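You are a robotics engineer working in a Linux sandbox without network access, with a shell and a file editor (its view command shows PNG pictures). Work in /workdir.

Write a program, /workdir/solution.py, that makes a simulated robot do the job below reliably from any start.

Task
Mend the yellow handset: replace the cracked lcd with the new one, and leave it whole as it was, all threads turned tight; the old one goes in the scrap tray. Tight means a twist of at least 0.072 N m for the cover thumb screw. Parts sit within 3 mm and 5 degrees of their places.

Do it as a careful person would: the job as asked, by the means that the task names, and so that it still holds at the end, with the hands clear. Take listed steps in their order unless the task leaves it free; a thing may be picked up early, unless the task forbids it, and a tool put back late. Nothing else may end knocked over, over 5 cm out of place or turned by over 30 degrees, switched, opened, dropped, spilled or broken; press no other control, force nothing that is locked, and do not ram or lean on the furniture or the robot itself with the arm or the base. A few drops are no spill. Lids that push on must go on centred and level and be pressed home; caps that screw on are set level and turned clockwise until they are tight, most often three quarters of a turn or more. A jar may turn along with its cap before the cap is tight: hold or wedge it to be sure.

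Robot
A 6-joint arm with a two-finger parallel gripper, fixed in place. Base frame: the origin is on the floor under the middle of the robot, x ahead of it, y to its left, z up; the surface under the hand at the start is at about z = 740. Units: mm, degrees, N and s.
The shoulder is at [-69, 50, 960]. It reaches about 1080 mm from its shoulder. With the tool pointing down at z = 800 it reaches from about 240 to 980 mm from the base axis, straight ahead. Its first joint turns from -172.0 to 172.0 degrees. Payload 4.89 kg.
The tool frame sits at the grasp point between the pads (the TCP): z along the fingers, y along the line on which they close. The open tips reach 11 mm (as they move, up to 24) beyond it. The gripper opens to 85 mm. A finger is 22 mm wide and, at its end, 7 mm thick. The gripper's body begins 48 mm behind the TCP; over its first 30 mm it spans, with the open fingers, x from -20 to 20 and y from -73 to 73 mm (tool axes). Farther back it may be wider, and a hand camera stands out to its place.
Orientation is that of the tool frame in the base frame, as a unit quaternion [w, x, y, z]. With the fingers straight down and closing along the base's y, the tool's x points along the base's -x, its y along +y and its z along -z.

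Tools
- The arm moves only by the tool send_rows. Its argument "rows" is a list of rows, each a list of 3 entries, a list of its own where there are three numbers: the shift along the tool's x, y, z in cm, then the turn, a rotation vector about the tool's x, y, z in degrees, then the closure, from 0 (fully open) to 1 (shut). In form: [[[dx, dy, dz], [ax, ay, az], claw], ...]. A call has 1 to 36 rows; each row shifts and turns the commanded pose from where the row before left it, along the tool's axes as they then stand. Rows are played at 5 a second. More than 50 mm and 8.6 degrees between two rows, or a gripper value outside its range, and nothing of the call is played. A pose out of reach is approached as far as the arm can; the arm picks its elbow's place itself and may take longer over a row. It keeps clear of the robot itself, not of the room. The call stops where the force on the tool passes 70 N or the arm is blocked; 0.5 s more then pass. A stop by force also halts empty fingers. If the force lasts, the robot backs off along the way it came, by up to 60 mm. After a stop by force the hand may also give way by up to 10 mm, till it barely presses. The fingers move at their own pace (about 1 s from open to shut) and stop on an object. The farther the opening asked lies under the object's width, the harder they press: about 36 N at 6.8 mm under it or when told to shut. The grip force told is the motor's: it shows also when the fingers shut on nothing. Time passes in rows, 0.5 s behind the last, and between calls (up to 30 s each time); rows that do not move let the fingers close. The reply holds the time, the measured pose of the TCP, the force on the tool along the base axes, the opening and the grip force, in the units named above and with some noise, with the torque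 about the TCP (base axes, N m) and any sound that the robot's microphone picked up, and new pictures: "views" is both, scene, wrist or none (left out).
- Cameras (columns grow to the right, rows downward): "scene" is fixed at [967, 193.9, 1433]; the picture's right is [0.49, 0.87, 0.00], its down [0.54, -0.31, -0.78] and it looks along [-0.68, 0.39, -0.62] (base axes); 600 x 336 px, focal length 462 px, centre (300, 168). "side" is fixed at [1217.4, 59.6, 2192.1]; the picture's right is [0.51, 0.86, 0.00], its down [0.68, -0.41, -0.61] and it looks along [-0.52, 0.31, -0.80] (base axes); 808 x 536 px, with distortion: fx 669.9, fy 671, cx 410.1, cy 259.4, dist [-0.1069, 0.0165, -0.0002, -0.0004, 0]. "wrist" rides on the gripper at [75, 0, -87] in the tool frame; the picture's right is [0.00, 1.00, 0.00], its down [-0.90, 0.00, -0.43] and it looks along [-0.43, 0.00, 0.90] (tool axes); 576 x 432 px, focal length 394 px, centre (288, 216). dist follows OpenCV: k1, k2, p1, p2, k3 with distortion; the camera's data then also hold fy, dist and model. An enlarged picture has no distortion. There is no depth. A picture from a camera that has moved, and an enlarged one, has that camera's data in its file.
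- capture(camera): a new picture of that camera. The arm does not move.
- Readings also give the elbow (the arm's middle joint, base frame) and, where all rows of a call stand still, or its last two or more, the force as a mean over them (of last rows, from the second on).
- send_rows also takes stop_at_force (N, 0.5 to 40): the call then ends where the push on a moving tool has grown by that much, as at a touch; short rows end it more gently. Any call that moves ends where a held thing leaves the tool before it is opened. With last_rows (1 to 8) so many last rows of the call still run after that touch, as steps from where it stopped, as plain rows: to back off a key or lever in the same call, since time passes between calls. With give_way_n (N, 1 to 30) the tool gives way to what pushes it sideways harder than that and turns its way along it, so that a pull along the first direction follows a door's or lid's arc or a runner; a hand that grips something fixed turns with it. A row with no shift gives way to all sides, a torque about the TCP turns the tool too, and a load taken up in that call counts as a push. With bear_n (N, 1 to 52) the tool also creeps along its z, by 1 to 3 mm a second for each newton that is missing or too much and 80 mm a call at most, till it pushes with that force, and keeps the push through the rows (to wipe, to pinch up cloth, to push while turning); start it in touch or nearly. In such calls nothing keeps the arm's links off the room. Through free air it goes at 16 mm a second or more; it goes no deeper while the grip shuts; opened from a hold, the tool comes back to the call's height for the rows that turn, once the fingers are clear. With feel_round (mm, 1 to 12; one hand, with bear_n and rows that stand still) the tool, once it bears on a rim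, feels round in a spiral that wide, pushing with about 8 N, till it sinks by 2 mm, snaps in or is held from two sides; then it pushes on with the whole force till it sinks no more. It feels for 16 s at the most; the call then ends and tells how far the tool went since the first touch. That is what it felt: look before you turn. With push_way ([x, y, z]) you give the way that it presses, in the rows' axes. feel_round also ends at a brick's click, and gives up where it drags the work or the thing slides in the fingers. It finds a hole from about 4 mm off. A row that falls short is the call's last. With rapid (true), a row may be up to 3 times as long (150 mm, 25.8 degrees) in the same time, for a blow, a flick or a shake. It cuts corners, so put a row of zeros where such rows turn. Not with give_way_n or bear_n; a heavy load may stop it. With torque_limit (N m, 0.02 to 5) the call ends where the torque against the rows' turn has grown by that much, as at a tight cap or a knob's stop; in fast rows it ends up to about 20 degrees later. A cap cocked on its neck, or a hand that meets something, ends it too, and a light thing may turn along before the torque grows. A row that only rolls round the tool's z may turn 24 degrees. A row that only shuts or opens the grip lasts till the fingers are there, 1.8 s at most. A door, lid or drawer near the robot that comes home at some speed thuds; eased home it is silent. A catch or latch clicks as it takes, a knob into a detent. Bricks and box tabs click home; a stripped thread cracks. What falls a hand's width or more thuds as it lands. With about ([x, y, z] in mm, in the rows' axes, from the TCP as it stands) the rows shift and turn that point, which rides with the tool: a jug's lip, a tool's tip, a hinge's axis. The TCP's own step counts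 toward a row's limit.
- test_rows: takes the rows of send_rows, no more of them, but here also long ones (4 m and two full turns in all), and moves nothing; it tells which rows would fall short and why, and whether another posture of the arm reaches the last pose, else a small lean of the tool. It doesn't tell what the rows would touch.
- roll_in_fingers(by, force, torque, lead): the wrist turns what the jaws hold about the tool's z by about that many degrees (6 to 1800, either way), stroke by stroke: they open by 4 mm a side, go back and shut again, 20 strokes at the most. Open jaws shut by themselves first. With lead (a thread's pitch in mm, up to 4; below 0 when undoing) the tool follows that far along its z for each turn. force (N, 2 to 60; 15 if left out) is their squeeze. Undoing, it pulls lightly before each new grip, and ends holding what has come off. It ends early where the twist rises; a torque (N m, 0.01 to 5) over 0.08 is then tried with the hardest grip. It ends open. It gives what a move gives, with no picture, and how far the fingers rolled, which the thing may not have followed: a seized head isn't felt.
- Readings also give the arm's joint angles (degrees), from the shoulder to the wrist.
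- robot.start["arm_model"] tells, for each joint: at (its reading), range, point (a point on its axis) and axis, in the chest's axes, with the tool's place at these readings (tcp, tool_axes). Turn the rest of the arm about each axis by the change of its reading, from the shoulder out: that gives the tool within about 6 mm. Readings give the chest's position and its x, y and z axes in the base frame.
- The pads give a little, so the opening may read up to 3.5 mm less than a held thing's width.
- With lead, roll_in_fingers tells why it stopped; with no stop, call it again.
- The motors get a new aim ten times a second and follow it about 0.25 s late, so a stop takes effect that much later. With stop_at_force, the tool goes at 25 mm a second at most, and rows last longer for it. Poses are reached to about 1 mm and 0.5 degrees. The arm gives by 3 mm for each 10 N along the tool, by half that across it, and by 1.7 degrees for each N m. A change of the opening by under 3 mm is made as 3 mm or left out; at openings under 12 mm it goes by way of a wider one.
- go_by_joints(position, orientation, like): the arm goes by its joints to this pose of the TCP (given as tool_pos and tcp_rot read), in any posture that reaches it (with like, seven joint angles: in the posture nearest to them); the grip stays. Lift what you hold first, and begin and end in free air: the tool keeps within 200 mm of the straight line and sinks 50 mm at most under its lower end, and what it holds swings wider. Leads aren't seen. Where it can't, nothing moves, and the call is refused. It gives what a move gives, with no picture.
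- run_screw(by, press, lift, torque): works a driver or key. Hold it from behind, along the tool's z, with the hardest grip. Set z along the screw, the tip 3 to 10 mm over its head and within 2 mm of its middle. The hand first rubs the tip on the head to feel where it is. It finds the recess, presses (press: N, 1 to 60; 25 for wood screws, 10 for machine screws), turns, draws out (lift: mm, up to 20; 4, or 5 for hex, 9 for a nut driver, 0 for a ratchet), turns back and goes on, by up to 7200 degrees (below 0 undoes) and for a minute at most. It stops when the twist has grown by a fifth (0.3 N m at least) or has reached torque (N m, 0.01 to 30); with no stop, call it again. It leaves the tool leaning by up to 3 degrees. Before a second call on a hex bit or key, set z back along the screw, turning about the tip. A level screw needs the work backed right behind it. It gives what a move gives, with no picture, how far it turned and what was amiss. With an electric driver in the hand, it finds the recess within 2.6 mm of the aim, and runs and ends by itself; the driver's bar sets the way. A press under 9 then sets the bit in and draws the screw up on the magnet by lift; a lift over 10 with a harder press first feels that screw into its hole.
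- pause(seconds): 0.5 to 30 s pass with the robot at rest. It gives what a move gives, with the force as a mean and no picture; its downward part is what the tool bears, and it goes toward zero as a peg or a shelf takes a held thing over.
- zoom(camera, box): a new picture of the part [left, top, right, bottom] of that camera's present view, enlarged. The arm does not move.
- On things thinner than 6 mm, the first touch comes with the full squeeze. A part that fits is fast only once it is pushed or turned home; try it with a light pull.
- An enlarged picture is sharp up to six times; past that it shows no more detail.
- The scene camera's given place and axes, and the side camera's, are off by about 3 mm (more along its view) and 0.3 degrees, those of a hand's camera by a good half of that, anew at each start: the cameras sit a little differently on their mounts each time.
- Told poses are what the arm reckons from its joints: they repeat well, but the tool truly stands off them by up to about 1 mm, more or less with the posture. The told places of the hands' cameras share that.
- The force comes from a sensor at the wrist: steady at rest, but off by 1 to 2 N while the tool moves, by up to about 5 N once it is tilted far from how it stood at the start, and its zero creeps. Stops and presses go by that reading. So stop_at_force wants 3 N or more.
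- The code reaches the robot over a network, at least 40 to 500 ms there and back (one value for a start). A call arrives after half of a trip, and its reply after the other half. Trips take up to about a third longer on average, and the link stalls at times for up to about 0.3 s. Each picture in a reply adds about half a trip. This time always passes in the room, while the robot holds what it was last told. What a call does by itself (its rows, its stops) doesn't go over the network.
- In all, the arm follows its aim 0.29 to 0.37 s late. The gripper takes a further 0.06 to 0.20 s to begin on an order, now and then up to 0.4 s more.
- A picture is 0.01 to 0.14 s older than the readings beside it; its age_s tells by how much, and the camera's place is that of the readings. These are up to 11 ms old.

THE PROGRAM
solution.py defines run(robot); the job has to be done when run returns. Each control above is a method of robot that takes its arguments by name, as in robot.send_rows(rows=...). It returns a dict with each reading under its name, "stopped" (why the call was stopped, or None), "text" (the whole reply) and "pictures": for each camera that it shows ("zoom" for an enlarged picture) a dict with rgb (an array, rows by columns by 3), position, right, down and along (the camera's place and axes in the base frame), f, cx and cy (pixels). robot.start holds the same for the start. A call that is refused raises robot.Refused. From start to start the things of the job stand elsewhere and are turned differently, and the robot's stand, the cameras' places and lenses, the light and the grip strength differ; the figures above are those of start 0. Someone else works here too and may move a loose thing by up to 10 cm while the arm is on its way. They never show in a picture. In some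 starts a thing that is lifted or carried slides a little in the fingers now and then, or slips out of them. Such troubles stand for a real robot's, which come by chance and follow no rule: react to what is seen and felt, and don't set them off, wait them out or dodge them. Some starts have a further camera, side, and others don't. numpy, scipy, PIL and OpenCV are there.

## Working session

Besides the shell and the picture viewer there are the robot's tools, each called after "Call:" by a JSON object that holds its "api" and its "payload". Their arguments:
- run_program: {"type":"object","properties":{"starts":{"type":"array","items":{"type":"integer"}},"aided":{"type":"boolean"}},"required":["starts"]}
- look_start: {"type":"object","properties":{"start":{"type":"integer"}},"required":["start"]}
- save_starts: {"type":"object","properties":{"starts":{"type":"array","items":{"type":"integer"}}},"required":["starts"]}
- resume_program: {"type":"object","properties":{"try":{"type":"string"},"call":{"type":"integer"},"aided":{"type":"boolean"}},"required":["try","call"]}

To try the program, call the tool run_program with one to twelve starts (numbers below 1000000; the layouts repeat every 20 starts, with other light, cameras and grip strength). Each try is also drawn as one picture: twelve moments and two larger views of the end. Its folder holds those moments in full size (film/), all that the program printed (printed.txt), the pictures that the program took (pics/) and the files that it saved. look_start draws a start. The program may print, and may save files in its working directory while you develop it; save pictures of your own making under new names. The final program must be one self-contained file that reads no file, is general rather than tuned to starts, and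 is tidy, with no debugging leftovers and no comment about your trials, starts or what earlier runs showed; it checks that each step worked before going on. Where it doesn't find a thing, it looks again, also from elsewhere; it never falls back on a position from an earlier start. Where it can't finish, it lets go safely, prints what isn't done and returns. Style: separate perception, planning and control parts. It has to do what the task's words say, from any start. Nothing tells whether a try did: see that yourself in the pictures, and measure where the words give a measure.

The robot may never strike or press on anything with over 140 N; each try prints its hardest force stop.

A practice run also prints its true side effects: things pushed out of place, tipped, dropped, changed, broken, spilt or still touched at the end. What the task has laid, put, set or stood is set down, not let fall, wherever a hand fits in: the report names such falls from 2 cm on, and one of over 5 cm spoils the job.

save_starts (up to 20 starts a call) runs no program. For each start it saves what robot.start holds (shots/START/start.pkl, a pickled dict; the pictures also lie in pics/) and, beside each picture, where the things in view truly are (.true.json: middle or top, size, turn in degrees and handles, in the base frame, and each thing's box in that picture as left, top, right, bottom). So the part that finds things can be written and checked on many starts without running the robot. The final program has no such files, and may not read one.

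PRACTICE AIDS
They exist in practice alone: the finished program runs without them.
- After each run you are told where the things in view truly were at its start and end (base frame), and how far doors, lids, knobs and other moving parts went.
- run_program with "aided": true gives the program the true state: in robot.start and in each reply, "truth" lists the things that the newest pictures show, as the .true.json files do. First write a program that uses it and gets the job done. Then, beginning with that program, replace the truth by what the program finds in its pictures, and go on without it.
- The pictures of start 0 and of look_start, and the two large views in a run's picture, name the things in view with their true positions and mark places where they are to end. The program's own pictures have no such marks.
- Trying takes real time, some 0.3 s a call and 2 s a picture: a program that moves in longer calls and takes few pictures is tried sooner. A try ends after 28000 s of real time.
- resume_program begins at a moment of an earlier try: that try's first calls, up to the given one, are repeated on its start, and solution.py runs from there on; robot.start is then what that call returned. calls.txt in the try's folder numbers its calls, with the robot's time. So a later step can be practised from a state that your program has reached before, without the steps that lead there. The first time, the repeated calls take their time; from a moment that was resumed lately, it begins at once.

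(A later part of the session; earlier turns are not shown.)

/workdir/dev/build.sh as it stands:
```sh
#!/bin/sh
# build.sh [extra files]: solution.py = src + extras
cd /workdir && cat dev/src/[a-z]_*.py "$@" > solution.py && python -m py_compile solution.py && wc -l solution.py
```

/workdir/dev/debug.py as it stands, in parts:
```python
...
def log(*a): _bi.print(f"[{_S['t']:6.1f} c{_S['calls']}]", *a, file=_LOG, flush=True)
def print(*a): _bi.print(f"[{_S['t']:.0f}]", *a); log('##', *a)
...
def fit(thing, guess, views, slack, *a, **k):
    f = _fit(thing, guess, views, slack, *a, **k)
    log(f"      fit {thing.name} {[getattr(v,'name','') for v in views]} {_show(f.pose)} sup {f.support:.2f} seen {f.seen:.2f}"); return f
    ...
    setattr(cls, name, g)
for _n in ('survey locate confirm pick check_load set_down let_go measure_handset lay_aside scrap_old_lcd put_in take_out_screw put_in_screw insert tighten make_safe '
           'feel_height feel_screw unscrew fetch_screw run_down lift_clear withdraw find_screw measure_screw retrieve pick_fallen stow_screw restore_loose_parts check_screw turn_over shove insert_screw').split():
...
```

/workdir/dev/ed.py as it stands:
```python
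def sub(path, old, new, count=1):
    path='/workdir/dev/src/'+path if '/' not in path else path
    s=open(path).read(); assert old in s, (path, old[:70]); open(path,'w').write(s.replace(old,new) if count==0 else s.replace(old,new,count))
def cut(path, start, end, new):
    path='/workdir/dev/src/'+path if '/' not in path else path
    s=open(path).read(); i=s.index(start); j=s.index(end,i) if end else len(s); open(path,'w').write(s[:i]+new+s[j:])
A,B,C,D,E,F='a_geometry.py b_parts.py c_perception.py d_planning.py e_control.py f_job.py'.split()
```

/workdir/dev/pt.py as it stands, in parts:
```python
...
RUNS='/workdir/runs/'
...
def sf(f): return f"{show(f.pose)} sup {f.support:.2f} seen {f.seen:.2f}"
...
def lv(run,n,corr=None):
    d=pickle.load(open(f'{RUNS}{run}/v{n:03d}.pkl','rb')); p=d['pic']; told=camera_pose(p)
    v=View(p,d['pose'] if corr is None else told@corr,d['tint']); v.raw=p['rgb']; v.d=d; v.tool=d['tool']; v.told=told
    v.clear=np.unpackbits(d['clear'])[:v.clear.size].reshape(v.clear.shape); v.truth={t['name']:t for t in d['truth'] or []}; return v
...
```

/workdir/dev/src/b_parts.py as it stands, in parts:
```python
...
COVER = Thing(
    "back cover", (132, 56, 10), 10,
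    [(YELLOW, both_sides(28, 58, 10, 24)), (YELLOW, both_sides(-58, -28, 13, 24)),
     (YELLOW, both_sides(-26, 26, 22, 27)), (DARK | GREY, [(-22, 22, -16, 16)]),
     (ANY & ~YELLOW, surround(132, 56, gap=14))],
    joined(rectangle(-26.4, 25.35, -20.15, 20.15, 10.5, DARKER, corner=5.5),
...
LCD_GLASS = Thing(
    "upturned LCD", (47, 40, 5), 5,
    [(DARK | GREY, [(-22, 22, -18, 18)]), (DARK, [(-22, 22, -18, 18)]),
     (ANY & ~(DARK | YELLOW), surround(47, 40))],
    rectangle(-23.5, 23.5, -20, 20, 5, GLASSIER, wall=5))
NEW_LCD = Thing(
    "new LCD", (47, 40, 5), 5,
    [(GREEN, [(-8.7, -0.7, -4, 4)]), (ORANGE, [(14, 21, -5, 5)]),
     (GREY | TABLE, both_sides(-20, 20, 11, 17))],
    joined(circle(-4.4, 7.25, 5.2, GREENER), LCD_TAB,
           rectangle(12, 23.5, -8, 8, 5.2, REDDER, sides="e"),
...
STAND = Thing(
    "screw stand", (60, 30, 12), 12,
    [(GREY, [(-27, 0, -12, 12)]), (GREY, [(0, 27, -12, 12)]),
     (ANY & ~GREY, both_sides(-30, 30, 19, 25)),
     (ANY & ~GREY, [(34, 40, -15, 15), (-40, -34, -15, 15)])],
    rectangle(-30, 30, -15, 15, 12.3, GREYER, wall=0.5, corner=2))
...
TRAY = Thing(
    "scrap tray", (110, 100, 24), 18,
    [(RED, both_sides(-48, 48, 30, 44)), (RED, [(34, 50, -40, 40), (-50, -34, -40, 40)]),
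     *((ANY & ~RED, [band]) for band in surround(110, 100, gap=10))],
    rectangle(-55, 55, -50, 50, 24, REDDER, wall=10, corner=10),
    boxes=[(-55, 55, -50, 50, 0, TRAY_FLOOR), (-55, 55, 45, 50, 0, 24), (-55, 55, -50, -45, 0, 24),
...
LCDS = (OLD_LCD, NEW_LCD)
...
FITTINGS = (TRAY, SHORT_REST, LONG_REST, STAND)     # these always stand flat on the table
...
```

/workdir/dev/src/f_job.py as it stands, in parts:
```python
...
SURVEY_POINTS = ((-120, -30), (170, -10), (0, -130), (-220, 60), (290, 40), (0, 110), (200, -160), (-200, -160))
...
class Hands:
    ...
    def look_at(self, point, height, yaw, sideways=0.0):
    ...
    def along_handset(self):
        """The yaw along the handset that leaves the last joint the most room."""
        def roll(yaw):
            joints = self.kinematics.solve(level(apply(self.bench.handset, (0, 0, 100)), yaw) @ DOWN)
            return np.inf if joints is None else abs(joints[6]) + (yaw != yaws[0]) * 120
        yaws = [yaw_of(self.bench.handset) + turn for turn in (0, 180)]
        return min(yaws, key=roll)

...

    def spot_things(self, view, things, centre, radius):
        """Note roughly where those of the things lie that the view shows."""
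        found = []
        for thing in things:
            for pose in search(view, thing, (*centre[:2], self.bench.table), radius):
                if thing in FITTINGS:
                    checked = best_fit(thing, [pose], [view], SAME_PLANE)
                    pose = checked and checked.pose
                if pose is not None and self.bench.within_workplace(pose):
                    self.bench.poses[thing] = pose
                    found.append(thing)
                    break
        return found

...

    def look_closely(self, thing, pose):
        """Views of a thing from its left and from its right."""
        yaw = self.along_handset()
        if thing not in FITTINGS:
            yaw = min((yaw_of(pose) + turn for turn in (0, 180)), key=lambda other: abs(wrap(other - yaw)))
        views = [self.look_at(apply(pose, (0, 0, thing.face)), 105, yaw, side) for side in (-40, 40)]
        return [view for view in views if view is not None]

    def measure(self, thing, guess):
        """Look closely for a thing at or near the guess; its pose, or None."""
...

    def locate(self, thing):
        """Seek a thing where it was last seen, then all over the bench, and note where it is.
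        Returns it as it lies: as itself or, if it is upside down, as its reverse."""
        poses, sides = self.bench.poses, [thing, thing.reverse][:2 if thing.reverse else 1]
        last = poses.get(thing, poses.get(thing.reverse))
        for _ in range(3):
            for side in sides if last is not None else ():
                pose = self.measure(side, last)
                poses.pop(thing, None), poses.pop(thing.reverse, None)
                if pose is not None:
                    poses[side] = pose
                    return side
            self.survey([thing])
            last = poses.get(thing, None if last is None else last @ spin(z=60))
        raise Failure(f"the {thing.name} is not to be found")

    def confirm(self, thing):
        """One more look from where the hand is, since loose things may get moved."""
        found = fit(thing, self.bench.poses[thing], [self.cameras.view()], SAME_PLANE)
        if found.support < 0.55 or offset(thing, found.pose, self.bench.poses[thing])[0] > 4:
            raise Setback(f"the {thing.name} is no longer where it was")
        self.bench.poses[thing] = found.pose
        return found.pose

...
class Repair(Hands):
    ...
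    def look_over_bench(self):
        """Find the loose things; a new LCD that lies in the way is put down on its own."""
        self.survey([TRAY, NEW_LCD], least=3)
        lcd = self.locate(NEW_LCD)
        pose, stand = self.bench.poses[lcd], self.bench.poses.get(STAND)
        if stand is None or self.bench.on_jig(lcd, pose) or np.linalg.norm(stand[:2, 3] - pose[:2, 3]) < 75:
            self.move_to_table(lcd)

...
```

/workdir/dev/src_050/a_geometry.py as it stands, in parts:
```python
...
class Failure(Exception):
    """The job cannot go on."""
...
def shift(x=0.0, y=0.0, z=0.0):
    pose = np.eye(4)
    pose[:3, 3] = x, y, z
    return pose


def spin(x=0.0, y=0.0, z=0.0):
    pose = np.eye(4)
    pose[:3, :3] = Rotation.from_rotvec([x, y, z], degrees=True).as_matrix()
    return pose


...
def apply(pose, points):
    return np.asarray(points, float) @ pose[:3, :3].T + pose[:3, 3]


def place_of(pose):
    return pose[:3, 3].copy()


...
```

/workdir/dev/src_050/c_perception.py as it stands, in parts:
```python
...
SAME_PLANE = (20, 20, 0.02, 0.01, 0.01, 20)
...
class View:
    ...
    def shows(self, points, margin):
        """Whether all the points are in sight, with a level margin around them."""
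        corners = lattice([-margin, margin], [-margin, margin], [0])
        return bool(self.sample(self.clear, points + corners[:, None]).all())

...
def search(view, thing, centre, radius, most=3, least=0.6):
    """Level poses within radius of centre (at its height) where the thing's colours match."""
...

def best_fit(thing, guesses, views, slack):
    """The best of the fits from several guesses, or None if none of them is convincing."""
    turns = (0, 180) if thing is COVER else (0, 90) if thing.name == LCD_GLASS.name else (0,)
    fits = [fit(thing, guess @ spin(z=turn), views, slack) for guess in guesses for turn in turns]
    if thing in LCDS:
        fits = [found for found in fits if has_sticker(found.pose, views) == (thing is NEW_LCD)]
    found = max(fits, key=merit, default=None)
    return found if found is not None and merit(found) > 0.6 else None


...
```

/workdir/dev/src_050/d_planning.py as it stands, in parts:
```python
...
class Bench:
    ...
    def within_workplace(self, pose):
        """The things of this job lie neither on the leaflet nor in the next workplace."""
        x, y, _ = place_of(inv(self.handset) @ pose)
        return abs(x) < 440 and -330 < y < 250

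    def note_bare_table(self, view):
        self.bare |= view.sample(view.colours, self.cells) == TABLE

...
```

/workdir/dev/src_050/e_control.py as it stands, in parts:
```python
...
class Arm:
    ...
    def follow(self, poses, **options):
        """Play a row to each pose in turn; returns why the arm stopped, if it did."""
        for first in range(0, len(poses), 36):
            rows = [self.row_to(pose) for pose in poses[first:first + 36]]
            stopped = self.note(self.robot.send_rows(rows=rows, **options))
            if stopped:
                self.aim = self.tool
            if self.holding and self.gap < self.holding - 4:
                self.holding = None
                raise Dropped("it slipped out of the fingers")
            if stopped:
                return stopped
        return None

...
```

View /workdir/pics/m1.png

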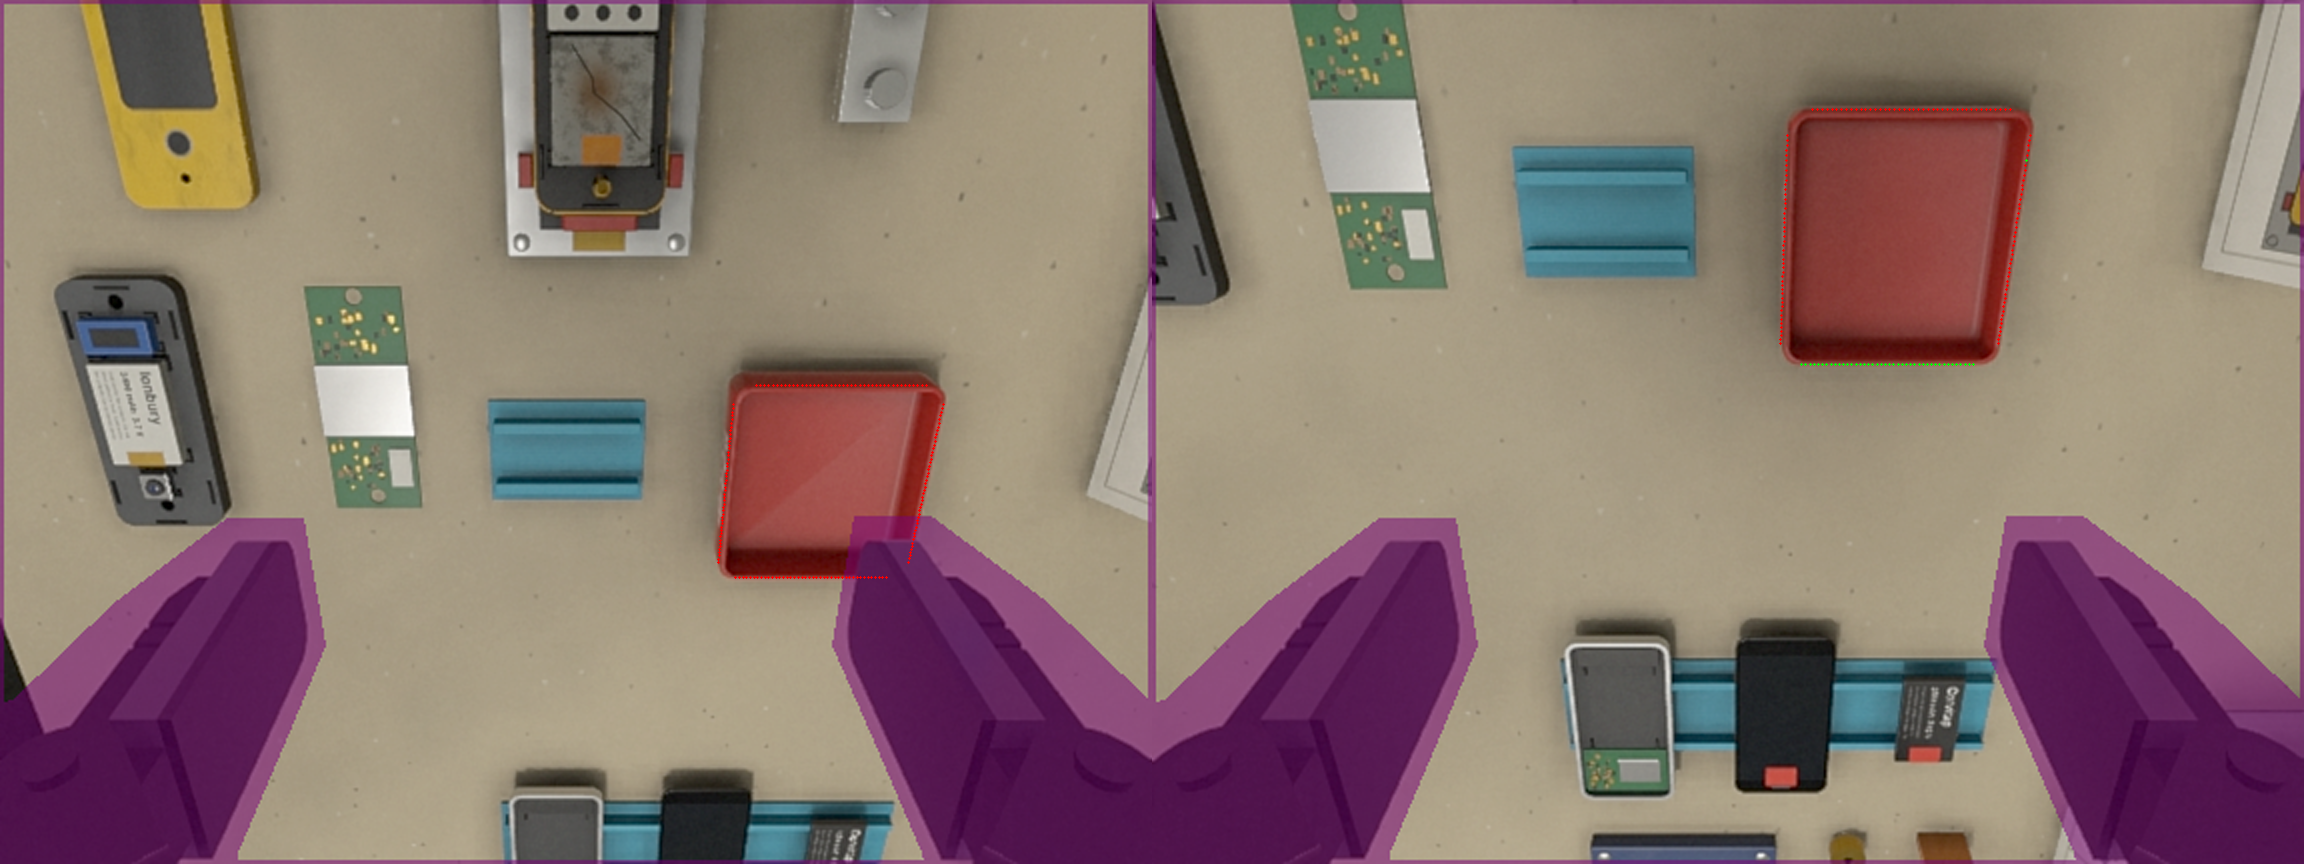

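```bash
cd /workdir; awk -F'[][]' '{split($2,a," "); if (a[1]>735 && a[1]<880) print}' runs/050_start112/log.txt | grep -v 'view\|fit ' | sed 's/send_rows/sr/; s/the force on the tool.*//' | cut -c1-165 | head -95
```

```text
[ 739.6 c337] p=[384.2 554.2 811.7] e=[ 0.2 -0.   0.1] 0.1     sr15 {'rapid': True, 'torque_limit': 0.07} j6=165.0 F=[0.3, -0.3, 0.6] Tz=0.02 gap=14.8 ff=35.8 
[ 741.0 c338] p=[384.2 554.2 811.7] e=[ 0.2 -0.   0.1] 0.1     sr1  j6=165.0 F=[0.1, -0.2, 0.5] Tz=0.01 gap=26.4 ff=0.1 
[ 744.8 c339] p=[384.1 554.1 811.7] e=[ 0.1 -0.1  0.1] 0.3     sr15 {'rapid': True} j6=-164.9 F=[-0.7, 0.0, -0.1] Tz=0.02 gap=26.4 ff=0.1 
[ 746.2 c340] p=[384.  554.1 811.7] e=[-0.  -0.1  0.1] 0.1     sr1  j6=-164.9 F=[-0.7, 0.1, 0.3] Tz=0.01 gap=14.8 ff=35.7 
[ 749.9 c341] p=[384.  554.2 811.1] e=[-0.  -0.   0.1] -0.1     sr15 {'rapid': True, 'torque_limit': 0.07} j6=165.3 F=[-0.6, -0.2, 0.6] Tz=0.03 gap=14.8 ff=36.3 
[ 751.3 c342] p=[384.  554.2 811.1] e=[-0.  -0.   0.1] -0.2     sr1  j6=165.3 F=[-0.2, -0.5, 0.6] Tz=0.02 gap=25.6 ff=0.0 
[ 755.1 c343] p=[383.9 554.2 811.2] e=[-0.1 -0.   0.2] 0.1     sr15 {'rapid': True} j6=-165.3 F=[-0.6, -0.8, 0.2] Tz=0.01 gap=25.6 ff=0.0 
[ 756.5 c344] p=[383.9 554.2 811.2] e=[-0.1 -0.   0.2] 0.1     sr1  j6=-165.3 F=[-0.5, -0.6, 0.3] Tz=0.01 gap=14.8 ff=35.8 
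[ 760.6 c345] p=[384.  554.1 810.6] e=[-0.  -0.1  0.2] -0.1     sr15 {'rapid': True, 'torque_limit': 0.07} j6=165.2 F=[-0.2, -0.8, 0.6] Tz=0.03 gap=14.8 ff=35.9 
[ 761.8 c346] p=[384.  554.1 810.6] e=[-0.  -0.1  0.2] -0.1     sr1  j6=165.2 F=[-0.1, -0.7, 0.5] Tz=0.02 gap=26.4 ff=0.0 
[ 765.6 c347] p=[383.9 554.1 810.7] e=[-0.1 -0.1  0.3] 0.1     sr15 {'rapid': True} j6=-165.2 F=[-0.3, -0.4, 0.3] Tz=0.02 gap=26.4 ff=0.0 
[ 766.9 c348] p=[383.9 554.2 810.6] e=[-0.1 -0.   0.2] 0.1     sr1  j6=-165.2 F=[-0.3, -0.3, 0.3] Tz=0.02 gap=14.8 ff=35.7 
[ 771.1 c349] p=[384.2 554.2 809.9] e=[ 0.2 -0.   0.1] -0.1     sr15 {'rapid': True, 'torque_limit': 0.07} j6=165.2 F=[-0.2, -0.6, 0.8] Tz=0.01 gap=14.8 ff=35.7 
[ 772.5 c350] p=[384.1 554.2 809.9] e=[ 0.1 -0.   0.1] -0.1     sr1  j6=165.2 F=[-0.1, -0.6, 0.6] Tz=0.01 gap=26.4 ff=0.2 
[ 776.3 c351] p=[384.1 554.2 809.9] e=[ 0.1 -0.   0.1] 0.1     sr15 {'rapid': True} j6=-165.1 F=[0.0, -0.2, 0.3] Tz=0.01 gap=26.4 ff=0.0 
[ 777.6 c352] p=[384.1 554.2 809.9] e=[ 0.1 -0.   0.1] 0.1     sr1  j6=-165.1 F=[-0.1, 0.1, 0.2] Tz=0.0 gap=14.8 ff=35.9 
[ 782.3 c353] p=[384.  554.3 809.4] e=[-0.   0.1  0.2] 10.6     sr15 {'rapid': True, 'torque_limit': 0.07} j6=154.4 F=[-0.3, -0.5, 0.7] Tz=0.03 gap=14.8 ff=35.7 stop
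[ 782.3 c353] > tighten thumb screw
[ 783.7 c354] p=[384.  554.3 809.4] e=[0. 0. 0.] 0.7     sr1  j6=153.8 F=[-0.6, -0.4, 0.8] Tz=0.02 gap=25.6 ff=0.0 
[ 787.0 c355] p=[383.9 554.4 809.5] e=[-0.1  0.1  0.1] 0.6     sr12 {'rapid': True} j6=-100.1 F=[-0.1, -0.3, 0.3] Tz=0.02 gap=25.6 ff=0.2 
[ 787.9 c356] p=[383.9 554.3 809.5] e=[-0.1  0.1  0.1] 0.5     sr1  j6=-100.0 F=[0.2, -0.3, 0.2] Tz=0.02 gap=25.6 ff=0.0 
[ 789.0 c357]     pause0 {'seconds': 0.5} j6=-100.0 F=[0.4, -0.1, 0.5] Tz=0.02 gap=25.6 ff=0.1 
[ 790.1 c358]     pause0 {'seconds': 0.5} j6=-100.0 F=[-0.1, -0.3, 0.1] Tz=0.01 gap=25.6 ff=0.0 
[ 791.3 c359]     pause0 {'seconds': 0.5} j6=-100.0 F=[0.1, -0.4, 0.6] Tz=0.02 gap=25.6 ff=0.1 
[ 792.6 c360] p=[384.  554.5 809.5] e=[-0.   0.3  0.1] 0.5     sr1  j6=-99.9 F=[0.1, -0.1, 0.8] Tz=0.02 gap=14.8 ff=35.7 
[ 793.6 c361] p=[384.  554.4 809.5] e=[-0.   0.2  0.1] 0.6     sr1  j6=-92.0 F=[0.3, -0.2, 0.3] Tz=0.02 gap=14.8 ff=35.3 
[ 794.6 c362] p=[384.  554.4 809.4] e=[-0.   0.2 -0. ] 0.4     sr1  j6=-83.9 F=[0.0, -0.1, 0.8] Tz=0.02 gap=14.8 ff=35.5 
[ 795.5 c363] p=[384.  554.5 809.4] e=[-0.   0.3 -0. ] 0.6     sr1  j6=-76.0 F=[0.0, 0.2, 0.6] Tz=0.01 gap=14.8 ff=36.0 
[ 796.5 c364] p=[384.1 554.5 809.4] e=[ 0.1  0.3 -0. ] 0.6     sr1  j6=-68.1 F=[0.3, 0.1, 0.2] Tz=0.03 gap=14.8 ff=35.4 
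[ 797.5 c365] p=[383.9 554.5 809.4] e=[-0.1  0.3 -0. ] 0.5     sr1  j6=-59.9 F=[0.0, -0.1, 0.2] Tz=0.03 gap=14.8 ff=35.7 
[ 798.5 c366] p=[383.9 554.5 809.4] e=[-0.1  0.3 -0. ] 0.6     sr1  j6=-52.0 F=[0.0, -0.5, 0.4] Tz=0.02 gap=14.8 ff=36.4 
[ 799.5 c367] p=[384.  554.5 809.3] e=[-0.   0.3 -0.1] 0.7     sr1  j6=-43.9 F=[0.5, -0.5, 0.6] Tz=0.03 gap=14.8 ff=36.0 
[ 800.4 c368] p=[384.  554.5 809.3] e=[-0.   0.3 -0.1] 0.4     sr1  j6=-35.7 F=[0.4, -0.3, 0.9] Tz=0.02 gap=14.8 ff=36.1 
[ 801.4 c369] p=[384.  554.5 809.3] e=[-0.   0.3 -0.1] 0.7     sr1  j6=-28.0 F=[-0.5, -0.5, 0.6] Tz=0.03 gap=14.8 ff=36.2 
[ 802.4 c370] p=[384.  554.5 809.3] e=[-0.   0.3 -0.1] 0.6     sr1  j6=-20.0 F=[0.0, -0.6, 0.8] Tz=0.04 gap=14.8 ff=35.4 
[ 803.4 c371] p=[384.1 554.5 809.3] e=[ 0.1  0.3 -0.1] 0.6     sr1  j6=-12.0 F=[-0.2, -0.3, 0.2] Tz=0.04 gap=14.8 ff=35.9 
[ 804.3 c372] p=[384.1 554.5 809.3] e=[ 0.1  0.3 -0.1] 0.5     sr1  j6=-3.9 F=[0.2, -0.5, 0.0] Tz=0.03 gap=14.8 ff=36.0 
[ 805.3 c373] p=[384.1 554.5 809.3] e=[ 0.1  0.3 -0.1] 0.6     sr1  j6=4.0 F=[0.2, -0.2, 0.6] Tz=0.03 gap=14.8 ff=35.5 
[ 806.3 c374] p=[384.1 554.5 809.2] e=[ 0.1  0.3 -0.2] 0.6     sr1  j6=12.1 F=[-0.1, -0.2, 0.1] Tz=0.02 gap=14.8 ff=35.5 
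[ 807.2 c375] p=[384.1 554.4 809.2] e=[ 0.1  0.2 -0.2] 0.4     sr1  j6=20.1 F=[0.2, -0.5, 0.3] Tz=0.05 gap=14.8 ff=35.9 
[ 808.2 c376] p=[384.2 554.4 809.2] e=[ 0.2  0.2 -0.2] 0.7     sr1  j6=27.8 F=[0.6, -0.5, 0.2] Tz=0.04 gap=14.8 ff=35.4 
[ 809.2 c377] p=[384.1 554.4 809.2] e=[ 0.1  0.2 -0.2] 0.3     sr1  j6=36.2 F=[0.1, -1.1, 0.2] Tz=0.03 gap=14.8 ff=35.4 
[ 810.1 c378] p=[384.1 554.4 809.2] e=[ 0.1  0.2 -0.2] 0.6     sr1  j6=44.0 F=[-0.5, -0.8, 0.3] Tz=0.03 gap=14.8 ff=36.1 
[ 811.1 c379] p=[384.1 554.4 809.2] e=[ 0.1  0.2 -0.2] 0.6     sr1  j6=52.2 F=[-0.3, 0.5, -0.1] Tz=0.06 gap=14.8 ff=35.8 
[ 812.2 c380] p=[384.1 554.4 809.2] e=[ 0.1  0.2 -0.2] 0.6     sr1  j6=60.0 F=[0.1, -0.9, 0.5] Tz=0.04 gap=14.8 ff=36.0 
[ 813.1 c381] p=[384.1 554.3 809.1] e=[ 0.1  0.1 -0.3] 0.4     sr1  j6=68.1 F=[-0.1, -1.0, 0.2] Tz=0.04 gap=14.8 ff=36.0 
[ 814.3 c382] p=[384.1 554.3 809.1] e=[ 0.1  0.1 -0.3] 0.4     sr1  j6=76.1 F=[-0.5, -0.8, 0.3] Tz=0.04 gap=14.8 ff=36.0 
[ 815.3 c383] p=[384.2 554.2 809.1] e=[ 0.2  0.  -0.3] 0.7     sr1  j6=83.8 F=[0.4, -0.5, 0.2] Tz=0.03 gap=14.8 ff=35.4 
[ 816.3 c384] p=[384.2 554.2 809. ] e=[ 0.2  0.  -0.4] 0.5     sr1  j6=92.1 F=[0.4, -0.9, 0.1] Tz=0.05 gap=14.8 ff=35.5 
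[ 817.3 c385] p=[384.1 554.2 809. ] e=[ 0.1  0.  -0.4] 0.6     sr1  j6=99.9 F=[-0.1, -0.9, 0.0] Tz=0.02 gap=14.8 ff=35.6 
[ 817.3 c385] ## While putting in a thumb screw: the screw does not get tight.
[ 817.3 c385] === STATE c385 step 12
[ 817.3 c385] > make_safe
[ 817.3 c385] > let_go
[ 818.6 c386] p=[384.1 554.2 809. ] e=[ 0.1  0.  -0.4] 0.6     sr1  j6=100.0 F=[-0.2, -0.4, 0.1] Tz=0.02 gap=25.6 ff=0.0 
[ 820.0 c387] p=[384.3 553.8 838.9] e=[ 0.2 -0.4 -0.5] 0.6     sr3  j6=100.0 F=[0.6, -0.2, 0.4] Tz=0.0 gap=25.6 ff=0.0 
[ 820.0 c387] > put_in_screw thumb screw
[ 820.0 c387] > feel_screw thumb screw -165.0
[ 827.6 c388] p=[384.2 554.4 836.5] e=[0.2 0.2 0.4] 0.4     sr34  j6=-165.5 F=[0.0, 0.0, 0.0] Tz=0.02 gap=25.6 ff=0.1 
[ 827.6 c388] > feel_height 791.1201870930338
[ 829.2 c389] p=[384.1 554.3 829.7] e=[ 0.   0.1 -0. ] 0.4     sr1  j6=-165.5 F=[0.3, -0.2, 0.5] Tz=0.03 gap=7.6 ff=0.1 
[ 833.1 c390] p=[384.6 554.4 815.3] e=[0.5 0.2 7.6] 0.4     sr22 {'stop_at_force': 3.5} j6=-165.5 F=[0.0, -0.2, 0.8] Tz=0.03 gap=7.6 ff=0.0 stopped in row 16: 
[ 834.3 c391] p=[384.2 554.2 845.1] e=[ 0.1 -0.  -0.2] 0.4     sr2  j6=-165.5 F=[0.1, -0.3, -0.6] Tz=0.0 gap=7.6 ff=0.0 
[ 834.3 c391] < feel_height 790.7195685472003 
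[ 834.3 c391] < feel_screw -0.4006185458334812 
[ 836.0 c392] p=[384.3 554.3 838.1] e=[0.3 0.1 0.3] 0.4     sr3  j6=-165.5 F=[0.1, -0.3, 0.0] Tz=0.02 gap=26.4 ff=0.0 
[ 837.4 c393] p=[384.4 554.4 821.7] e=[ 0.4  0.2 -0.1] 0.4     sr3  j6=-165.5 F=[0.1, -0.3, 0.6] Tz=0.03 gap=26.4 ff=0.1 
[ 840.2 c394] p=[384.2 554.4 807.9] e=[0.1 0.2 0.1] 0.4     sr10 {'stop_at_force': 4} j6=-165.5 F=[0.2, -0.4, 0.6] Tz=0.02 gap=26.4 ff=0.0 
[ 842.4 c395] p=[384.2 554.4 808. ] e=[0.1 0.2 0.2] 0.4     sr1  j6=-165.4 F=[-0.2, -0.3, 1.0] Tz=0.01 gap=14.8 ff=27.4 
[ 842.4 c395] > run_down thumb screw
[ 843.5 c396] p=[384.2 554.4 807.9] e=[0.1 0.2 0.1] -40.4     sr15 {'rapid': True, 'torque_limit': 0.07} j6=-154.2 F=[-0.2, -0.5, 0.2] Tz=-0.01 gap=14.8 ff=27.2 stop
[ 843.5 c396] > tighten thumb screw
[ 844.9 c397] p=[384.2 554.4 807.9] e=[0. 0. 0.] 0.5     sr1  j6=-154.8 F=[-0.2, -0.6, 0.2] Tz=0.03 gap=25.6 ff=0.0 
[ 846.2 c398] p=[384.2 554.3 807.9] e=[ 0.  -0.1  0. ] 0.5     sr3 {'rapid': True} j6=-100.0 F=[0.0, -0.3, 0.2] Tz=0.03 gap=26.0 ff=0.0 
[ 847.2 c399] p=[384.2 554.3 807.9] e=[0.2 0.1 0.2] 0.6     sr1  j6=-100.1 F=[0.0, 0.1, 0.4] Tz=0.03 gap=26.0 ff=0.0 
[ 848.3 c400]     pause0 {'seconds': 0.5} j6=-100.1 F=[-0.1, -0.3, 0.3] Tz=0.02 gap=26.0 ff=0.1 
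[ 849.4 c401]     pause0 {'seconds': 0.5} j6=-100.1 F=[0.0, -0.2, 0.4] Tz=0.02 gap=26.0 ff=0.2 
[ 850.5 c402]     pause0 {'seconds': 0.5} j6=-100.1 F=[0.0, -0.1, 0.5] Tz=0.03 gap=26.0 ff=0.1 
[ 851.9 c403] p=[384.2 554.3 807.9] e=[0.2 0.2 0.2] 0.7     sr1  j6=-100.1 F=[0.0, -0.3, 0.3] Tz=0.04 gap=14.8 ff=35.1 
[ 852.9 c404] p=[384.2 554.3 807.9] e=[0.2 0.2 0.2] 0.8     sr1  j6=-92.2 F=[0.1, -0.3, 0.7] Tz=0.1 gap=14.8 ff=35.5 
[ 853.9 c405] p=[384.2 554.3 807.9] e=[0.2 0.2 0.2] 0.9     sr1  j6=-84.2 F=[-0.3, -0.6, 0.1] Tz=0.09 gap=14.8 ff=36.0 
[ 854.8 c406] p=[384.2 554.4 807.9] e=[0.2 0.3 0.2] 0.7     sr1  j6=-76.2 F=[-0.3, -1.0, 0.4] Tz=0.02 gap=14.8 ff=35.7 
[ 855.8 c407] p=[384.2 554.4 807.9] e=[0.2 0.3 0.2] 0.6     sr1  j6=-68.0 F=[0.1, -0.8, 0.3] Tz=0.07 gap=14.8 ff=35.6 
[ 856.8 c408] p=[384.1 554.4 807.9] e=[0.1 0.3 0.2] 1.0     sr1  j6=-60.3 F=[0.1, 0.3, 0.5] Tz=0.1 gap=14.8 ff=35.8 
[ 857.8 c409] p=[384.1 554.4 807.8] e=[0.1 0.3 0.1] 0.8     sr1  j6=-52.2 F=[0.1, -0.4, -0.1] Tz=0.13 gap=14.8 ff=35.9 
[ 858.7 c410] p=[384.1 554.4 807.8] e=[0.1 0.3 0.1] 0.7     sr1  j6=-44.1 F=[-0.3, -0.1, -0.2] Tz=0.11 gap=14.8 ff=35.6 
[ 859.7 c411] p=[384.2 554.3 807.8] e=[0.2 0.2 0.1] 0.9     sr1  j6=-36.3 F=[0.9, -0.2, 0.4] Tz=0.13 gap=14.8 ff=35.1 
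[ 859.7 c411] > let_go
[ 860.9 c412] p=[384.2 554.3 807.8] e=[0.2 0.2 0.1] 0.9     sr1  j6=-36.3 F=[0.3, -0.5, 0.6] Tz=0.01 gap=25.6 ff=0.1 
[ 862.2 c413] p=[384.2 554.3 837.8] e=[0.  0.2 0.1] 0.9     sr3  j6=-36.3 F=[0.3, -0.5, -0.2] Tz=0.0 gap=25.6 ff=0.1 
[ 862.2 c413] > feel_screw thumb screw -36.3
[ 863.6 c414] p=[384.2 554.3 835.8] e=[ 0.2  0.1 -0.3] 0.4     sr3  j6=-36.6 F=[-0.1, -0.6, 0.0] Tz=0.0 gap=25.6 ff=0.1 
[ 863.6 c414] > feel_height 791.1201870930338
[ 865.2 c415] p=[384.2 554.1 830.1] e=[ 0.1 -0.1  0.4] 0.4     sr1  j6=-36.6 F=[0.2, -0.3, 0.6] Tz=0.03 gap=7.2 ff=0.1 
[ 869.2 c416] p=[384.2 554.1 815.2] e=[ 0.1 -0.1  7.5] 0.4     sr22 {'stop_at_force': 3.5} j6=-36.6 F=[0.1, -0.1, 0.8] Tz=0.01 gap=7.2 ff=0.1 stopped in row 17: 
```

```bash
cd /workdir; python - <<'E'
exec(open('/workdir/dev/ed.py').read())
cut(F,"    def spot_things(self","    def look_closely(",'''    def spot(self, view, thing, point):
        """Rough poses in the workplace at which a view from high above seems to show a thing."""
        return [pose for pose in search(view, thing, point, 300) if self.bench.within_workplace(pose)]

    def survey(self, turn=0):
        """Look over the bench from one place after another, and note bare table and fittings.
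        Yields each view with the point in its middle."""
        bench = self.bench
        for x, y in SURVEY_POINTS:
            point = apply(bench.handset, (x, y, 0))
            view = self.look_at(point, 280, self.along_handset() + turn)
            if view is None:
                continue
            bench.note_bare_table(view)
            for thing in set(FITTINGS) - set(bench.poses):
                found = best_fit(thing, self.spot(view, thing, point), [view], SAME_PLANE)
                if found is not None:
                    bench.poses[thing] = found.pose
            yield view, point

''')
cut(F,"    def locate(self","    def confirm(",'''    def guesses(self, thing, last):
        """Where to look for a thing, and for which side of it: where it was last seen, then
        wherever its colours show on the bench."""
        for turn in (0, 60, -60):
            if last is not None:
                yield from ((side, last @ spin(z=turn)) for side in (thing, thing.reverse) if side)
            for view, point in self.survey(turn):
                yield from ((thing, pose) for pose in self.spot(view, thing, point))

    def locate(self, thing):
        """Find a thing and note where it is. Returns it as it lies: as itself or, if it is
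        upside down, as its reverse."""
        poses = self.bench.poses
        for side, guess in self.guesses(thing, poses.get(thing, poses.get(thing.reverse))):
            pose = self.measure(side, guess)
            poses.pop(thing, None)
            poses.pop(thing.reverse, None)
            if pose is not None:
                poses[side] = pose
                return side
        raise Failure(f"the {thing.name} is not to be found")

''')
sub(F,'''        self.survey([TRAY, NEW_LCD], least=3)
        lcd = self.locate(NEW_LCD)
        pose, stand = self.bench.poses[lcd], self.bench.poses.get(STAND)
''','''        poses = self.bench.poses
        for count, (view, point) in enumerate(self.survey(), 1):
            for pose in self.spot(view, NEW_LCD, point):
                poses.setdefault(NEW_LCD, pose)
            if count >= 3 and TRAY in poses and NEW_LCD in poses:
                break
        lcd = self.locate(NEW_LCD)
        pose, stand = poses[lcd], poses.get(STAND)
''')
cut(C,"def best_fit(","    if thing in LCDS:",'''def variants(thing):
    """The shifts and turns by which a pose that was found by the thing's colours may be off."""
    if thing is TRAY:
        return [shift(x, y) @ spin(z=turn) for turn in (0, 90) for x, y in ((0, 0), (5, 5), (5, -5), (-5, 5), (-5, -5))]
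    turns = (0, 180) if thing is COVER else (0, 90) if thing.name == LCD_GLASS.name else (0,)
    return [spin(z=turn) for turn in turns]


def best_fit(thing, guesses, views, slack):
    """The best of the fits from several guesses, or None if none of them is convincing."""
    fits = [fit(thing, guess @ variant, views, slack) for guess in guesses for variant in variants(thing)]
''')
E
sed -i "s/for _n in ('survey locate/for _n in ('locate/" dev/debug.py
cat > /tmp/tr.py <<'E'
exec(open('/workdir/dev/pt.py').read())
import re
rng=np.random.default_rng(0); n=0; bad=0; t0=time.time(); stats={}
for run in sorted(glob.glob(RUNS+'050_*')):
    run=run.split('/')[-1]
    L=open(RUNS+run+'/log.txt').read()
    for f in sorted(glob.glob(RUNS+run+'/v*.pkl'))[4:12]:
        v=lv(run,int(f[-7:-4]))
        if v.tool is None or v.tool[2,3]<990 or v.d['handset'] is None: continue
        for nm,th in (('scrap tray',TRAY),('screw stand',STAND)):
            t=v.truth.get(nm)
            if not t: continue
            c=np.array(t['centre'],float); c[2]=v.d['handset'][2,3]
            if not v.shows(c[None],40): continue
            for k in range(3):
                g=search(v,th,c+np.r_[rng.uniform(-60,60,2),0],150); r=best_fit(th,g,[v],SAME_PLANE)
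                key=(nm,'nosearch' if not g else 'nofit' if r is None else 'off' if np.linalg.norm(place_of(r.pose)-c)>3 else 'ok')
                stats[key]=stats.get(key,0)+1
                if key[1]!='ok' and k==0: print(run,f[-8:-4],key,r and sf(r))
print(stats,time.time()-t0)
E
python /tmp/tr.py
```

```text
{('screw stand', 'ok'): 36, ('scrap tray', 'ok'): 33} 14.493038415908813
```

```bash
cd /workdir; sed -n '1,/^def search/p' dev/src/c_perception.py; echo ...; sed -n '/^def fit_held/,$p' dev/src/c_perception.py
```

```text
# ======================================================================================
# Perception
# ======================================================================================

Fit = namedtuple("Fit", "pose support seen")

# How far a fit may stray from its first guess: three shifts, three turns in the thing's frame.
SAME_PLANE = (20, 20, 0.02, 0.01, 0.01, 20)
LEVEL = (20, 20, 4, 0.3, 0.3, 20)
ANY_POSE = (20, 20, 20, 30, 30, 20)


def chroma(rgb):
    logs = np.log(rgb + 8.0)
    return logs[..., [0, 2]] - logs[..., [1]]


def table_tint(rgb):
    """The table's colour, as ratios to green, in a picture that shows much of it."""
    soft = cv2.blur(rgb, (5, 5))[::3, ::3].reshape(-1, 3).astype(np.float32)
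    tints = chroma(soft[soft[:, 1] > 50])
    tint = np.array([0.08, -0.21])
    for radius in (0.12, 0.1, 0.07, 0.05, 0.04):
        near = np.linalg.norm(tints - tint, axis=1) < radius
        if near.any():
            tint = np.median(tints[near], axis=0)
    return tint


def camera_pose(picture):
    pose = shift(*picture["position"])
    axes = np.array([picture["right"], picture["down"], picture["along"]], float).T
    pose[:3, :3] = Rotation.from_matrix(axes).as_matrix()
    return pose


class View:
    """A picture, balanced so that the table is grey, with the camera that took it."""

    def __init__(self, picture, pose, tint):
        self.pose, self.tint = pose, tint
        self.tool = None    # for the hand's camera: where the tool was
        self.focal = np.array([picture["f"], picture.get("fy") or picture["f"]])
        self.centre = np.array([picture["cx"], picture["cy"]]) - 0.5
        dist = picture.get("dist")
        self.radial = (0, 0, 0) if dist is None else (dist[0], dist[1], dist[4])
        gains = np.exp(-np.array([tint[0], 0, tint[1]]))
        balanced = (picture["rgb"] + 8.0) * gains - 8.0
        self.rgb = cv2.GaussianBlur(balanced.clip(0).astype(np.float32), (0, 0), 0.8)
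        self.clear = np.zeros(self.rgb.shape[:2], np.uint8)
        self.clear[2:-2, 2:-2] = 1

    def project(self, points, camera=None):
        camera = self.pose if camera is None else camera
        local = (points - camera[:3, 3]) @ camera[:3, :3]
        flat = local[..., :2] / np.maximum(local[..., 2:], 1.0)
        r2 = np.minimum((flat ** 2).sum(-1, keepdims=True), 1.5)
        k1, k2, k3 = self.radial
        pixels = flat * (1 + r2 * (k1 + r2 * (k2 + r2 * k3))) * self.focal + self.centre
        return pixels.clip(-3000, 3000)

    def shows(self, points, margin):
        """Whether all the points are in sight, with a level margin around them."""
        corners = lattice([-margin, margin], [-margin, margin], [0])
        return bool(self.sample(self.clear, points + corners[:, None]).all())

    def hide_fingers(self, gap):
        sections = finger_sections(gap)
        for side in (1, -1):
            rings = [lattice([-half - 1, half + 1], [side * (inner - 1.5), side * (outer + 3)], [z + 1])
                     for z, half, inner, outer in sections]
            for lower, upper in zip(rings, rings[1:]):
                pixels = self.project(apply(self.tool, np.r_[lower, upper]))
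                cv2.fillConvexPoly(self.clear, cv2.convexHull(pixels.round().astype(np.int32)), 0)

    def sample(self, image, points, how=cv2.INTER_NEAREST):
        """The image at a two-dimensional array of points in the base frame; 0 outside."""
        return cv2.remap(image, self.project(points).astype(np.float32), None, how)

    @cached_property
    def colours(self):
        """The colour class of each pixel; 0 where the picture is hidden."""
        a, b = np.moveaxis(chroma(self.rgb), -1, 0)
        light = self.rgb[..., 1]
        tan = (np.hypot(a, b) < 0.085) & (self.clear > 0) & (light > 35)
        table = np.median(light[tan]) if tan.mean() > 0.02 else np.median(light)
        rules = [(self.clear == 0, 0),
                 ((a > 0.55) | ((a > 0.3) & (b > 0.05)), RED),
                 ((b < -0.3) & (a > -0.15) & (a < 0.27) & (a < -0.4 * b), YELLOW),
                 ((a > 0.1) & (b < 0.05), ORANGE),
                 ((a < -0.18) & (b < 0.07), GREEN),
                 ((b > 0.38) & (a + b > -0.1), BLUE),
                 (a < -0.28, CYAN),
                 (tan & (light > 0.4 * table), TABLE),
                 (light < 0.55 * table, DARK),
                 ((b - a > 0.1) & (b < 0.38), GREY)]
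        return np.select(*zip(*rules), OTHER).astype(np.uint16)


def search(view, thing, centre, radius, most=3, least=0.6):
...
def fit_held(thing, held, view):
    """A held thing's pose in the tool's frame. It may have slid, but lies midway between the pads."""
    if thing in LCDS:       # their grey outline is easily mistaken for what lies behind it
        thing = replace(thing, edges=Edges(*(column[thing.edges.walls == 0] for column in thing.edges)))
    found = fit(thing, view.tool @ held, [view], SAME_PLANE)
    slack = (10, 0.3, 5, 0.1, 15, 0.3) if abs(held[1, 1]) > 0.7 else (0.3, 10, 5, 15, 0.1, 0.3)
    slides = [(0, 0, 0)] if found.support > 0.8 else itertools.product((0, -6, 6), (0, 4), (0, -10, 10))
    slid = max((fit(thing, view.tool @ shift(x, 0, z) @ spin(y=pitch) @ held, [view], slack)
                for x, z, pitch in slides), key=merit)
    if slid.support > max(0.75, found.support + 0.05):
        found = slid
    if found.support > 0.55:
        held = inv(view.tool) @ found.pose
    return shift(y=-held[1, 3]) @ held


def fit_anyhow(thing, rough, table, views):
    """Fit a thing that may lie higher than was thought, or aslant."""
    guesses = [guess for height, view in itertools.product((0, 7, 14, 22, 32, 42), views)
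               for guess in search(view, thing, (*rough[:2, 3], table + height), 30, most=1, least=0.3)]
    found = best_fit(thing, guesses, views, ANY_POSE)
    if found is not None and merit(found) > 0.8:
        return found
    face = shift(z=thing.face)
    tips = [face @ spin(*tip) @ inv(face) for tip in ((0, 0), (25, 0), (-25, 0), (50, 0), (-50, 0), (0, 25), (0, -25))]
    return best_fit(thing, [guess @ tip for guess in guesses for tip in tips], views, ANY_POSE)


# A screw mirrors what is around it, so it is told by the run of its edges alone.

Sighting = namedtuple("Sighting", "score centre axis")      # of a screw's head
EDGE_BINS = 12


def edge_maps(view, scale, tolerance, sharpness):
    """For each direction, how clearly an edge runs that way within a tolerance of each pixel.
    The scale is in pixels a mm. A sharpness over 1 marks soft edges down, such as a shadow's."""
    logs = np.log(view.rgb + 8.0)
    length, width, half = 0.7 * scale, max(0.8, 0.13 * scale), int(1.8 * scale)
    y, x = np.mgrid[-half:half + 1, -half:half + 1]
    powers = []
    for angle in np.arange(EDGE_BINS) * np.pi / EDGE_BINS:
        along, across = x * np.cos(angle) + y * np.sin(angle), y * np.cos(angle) - x * np.sin(angle)
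        kernel = across * np.exp(-0.5 * ((along / length) ** 2 + (across / width) ** 2))
        powers.append(np.square(cv2.filter2D(logs, -1, kernel / np.abs(kernel).sum())).mean(-1))
    strongest = np.max(powers, axis=0)
    around = sharpness * cv2.GaussianBlur(strongest, (0, 0), length)
    clearness = powers / (np.maximum(strongest, around) + 4 * np.median(strongest) + 1e-12)
    disc = cv2.getStructuringElement(cv2.MORPH_ELLIPSE, (2 * int(tolerance * scale) + 1,) * 2)
    blur = max(0.5, 0.4 * tolerance * scale)
    return np.array([cv2.GaussianBlur(cv2.dilate(each, disc), (0, 0), blur) * view.clear for each in clearness])


def head_edges(axis, side, eye):
    """Points on the edges of a screw's head that an eye sees, each with the way its edge runs."""
    front = np.cross(side, axis)
    angles = (np.arange(20) + 0.5) * np.pi / 10
    ring = np.outer(np.cos(angles), side) + np.outer(np.sin(angles), front)
    rims = [(4.4 * end * axis + 7.4 * out, tangent) for out, tangent in zip(ring, np.cross(axis, ring))
            for end in (1, -1) if end * axis @ eye > 0.1 or out @ front > 0]
    flanks = [(along * axis + 7.4 * out, axis) for along in (-3.3, -1.1, 1.1, 3.3) for out in (side, -side)]
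    knurls = [(along * axis + 7.4 * out, axis) for along in (-2, 2) for out in ring[[2, 4, 5, 7]]]
    return rims + flanks + knurls


def shank_edges(axis, side, eye):
    """The same for as much of its shank as the head does not hide."""
    hidden = 7.4 * axis @ eye / (np.cross(side, axis) @ eye + 1e-9)
    return [(across * side - (4.5 + far) * axis, axis)
            for far in (1, 2, 3, 4, 5) if far > hidden for across in (-1.8, -0.9, 0.9, 1.8)]


def edge_scores(view, edges, centres, axes, tolerance, sharpness):
    """How clearly a narrow view shows such edges, from 0 to 1, for each axis at each centre."""
    middle = centres.mean(0)
    eye = place_of(view.pose) - middle
    distance = np.linalg.norm(eye)
    maps = edge_maps(view, view.focal[0] / distance, tolerance, sharpness)
    pixels = view.project(centres) - view.project(middle)
    limits = np.array(view.clear.shape[::-1]) - 1
    scores = np.full((len(axes), len(centres)), 0.4)
    for axis, row in zip(axes, scores):
        side = np.cross(axis, eye)
        samples = np.array(edges(axis, side / (np.linalg.norm(side) + 1e-9), eye / distance))
        if len(samples):
            at = view.project(middle + samples[:, 0])
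            runs = view.project(middle + samples.sum(1)) - at
            lengths = np.linalg.norm(runs, axis=1)
            bins = np.round(np.arctan2(runs[:, 1], runs[:, 0]) / np.pi * EDGE_BINS).astype(int) % EDGE_BINS
            x, y = np.moveaxis((pixels[:, None] + at).round().astype(int).clip(0, limits), -1, 0)
            row[:] = maps[bins, y, x] @ lengths / lengths.sum()
    return scores


def directions(slants, spacing):
    """Unit vectors at these angles from the vertical, about so many degrees apart."""
    return np.array([(np.sin(slant) * np.cos(heading), np.sin(slant) * np.sin(heading), np.cos(slant))
                     for slant in np.radians(slants)
                     for heading in np.linspace(0, 2 * np.pi, int(360 * np.sin(slant) / spacing) + 1, False)])


def best_head(views, centres, axes, tolerance):
    scores = np.mean([edge_scores(view, head_edges, centres, axes, tolerance, 2) for view in views], axis=0)
    i, j = np.unravel_index(scores.argmax(), scores.shape)
    return Sighting(scores[i, j], centres[j], axes[i])


def seek_screw(view, centres):
    """The likeliest of these places for the head of a screw that has come to rest."""
    axes, storeys = directions((0, LEANING, 90), 15), (centres[:, 2] - centres[:, 2].min()) // 14
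    sightings = (best_head([view], centres[storeys == storey], axes, 0.6) for storey in set(storeys))
    return max(sightings, key=lambda sighting: sighting.score)


def fit_screw(views, rough):
    """From close views of a place: how well a screw fits there, and its pose, with y level."""
    ticks = np.arange(-6, 6.1)
    first = best_head(views, rough + lattice(ticks, ticks, ticks), directions(range(0, 91, 10), 10), 0.5)
    axes, ticks = directions(np.arange(0, 105, 2.0), 2.5), np.arange(-1.2, 1.3, 0.2)
    axes = axes[axes @ first.axis > np.cos(np.radians(12))]
    _, centre, axis = best_head(views, first.centre + lattice(ticks, ticks, ticks), axes, 0.15)
    ways = np.array([axis, -axis])
    shanks = sum(edge_scores(view, shank_edges, centre[None], ways, 0.3, 1) for view in views)
    x, y, z = ways[shanks.argmax()]
    heading, slant = np.degrees([np.arctan2(y, x), np.arccos(z)])
    return first.score, level(centre, heading) @ spin(y=slant) @ shift(z=-SCREW_HEAD)


class Cameras:
    """Takes pictures and turns them into views."""

    def __init__(self, robot, arm):
        self.robot, self.arm = robot, arm
        pictures = robot.start["pictures"]
        self.fixed = [name for name in pictures if name != "wrist"]
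        self.mount = inv(arm.tool) @ camera_pose(pictures["wrist"])     # of the hand camera
        self.tint = None    # of the table in the hand camera, once it has seen plenty of it

    def view(self, camera="wrist"):
        if camera != "wrist":
            picture = self.robot.capture(camera=camera)["pictures"][camera]
            return View(picture, camera_pose(picture), table_tint(picture["rgb"]))
        return self.from_hand(self.arm.picture())

    def from_hand(self, picture):
        tint = table_tint(picture["rgb"]) if self.tint is None else self.tint
        view = View(picture, self.arm.tool @ self.mount, tint)
        view.tool = self.arm.tool
        view.hide_fingers(self.arm.gap)
        return view

    def enlarged(self, view, points, margin):
        """The part of the hand camera's present view that has the points in it, with a margin."""
        half = margin * view.focal[0] / np.linalg.norm(place_of(view.pose) - points.mean(0))
        pixels = view.project(points).clip(half, np.array(view.clear.shape[::-1]) - half)
        box = np.r_[pixels.min(0) - half, pixels.max(0) + half].round().astype(int).tolist()
        return self.from_hand(self.robot.zoom(camera="wrist", box=box)["pictures"]["zoom"])
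```

```bash
cd /workdir; sh dev/build.sh; awk 'length>120{print FILENAME": "FNR": "length}' dev/src/*.py; python - <<'E'
import ast,re,collections
src=open('/workdir/solution.py').read(); t=ast.parse(src)
uses=collections.Counter()
for n in ast.walk(t):
    if isinstance(n,ast.Name) and isinstance(n.ctx,ast.Load): uses[n.id]+=1
    if isinstance(n,ast.Attribute) and isinstance(n.ctx,ast.Load): uses[n.attr]+=1
for n in ast.walk(t):
    if isinstance(n,(ast.FunctionDef,ast.ClassDef)) and not uses[n.name] and not n.name.startswith('__'): print('unused def',n.name)
    if isinstance(n,ast.Attribute) and isinstance(n.ctx,ast.Store) and not uses[n.attr]: print('unused attr',n.attr)
    if isinstance(n,ast.alias) and not uses[(n.asname or n.name)]: print('unused import',n.name)
for n in t.body:
    if isinstance(n,ast.Assign):
        for m in ast.walk(n):
            if isinstance(m,ast.Name) and isinstance(m.ctx,ast.Store) and not uses[m.id]: print('unused const',m.id)
for f in ast.walk(t):
    if isinstance(f,ast.FunctionDef):
        loads={m.id for m in ast.walk(f) if isinstance(m,ast.Name) and isinstance(m.ctx,ast.Load)}
        st={m.id for m in ast.walk(f) if isinstance(m,ast.Name) and isinstance(m.ctx,ast.Store)}|{a.arg for a in f.args.args}
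        for x in st-loads-{'_','self'}: print('unused local',f.name,x)
E
```

```text
2102 solution.py
unused def run
```

```bash
cd /workdir; ls runs | tail -2; sh dev/build.sh; grep -c "def guesses" solution.py; grep -n "_RESUME\|truth\|open(" solution.py | head
```

```text
050_start118
050_start119
2102 solution.py
1
1063:    def ways_into_open(self, thing):
1100:        for cost, heading, way in self.ways_into_open(thing):
```

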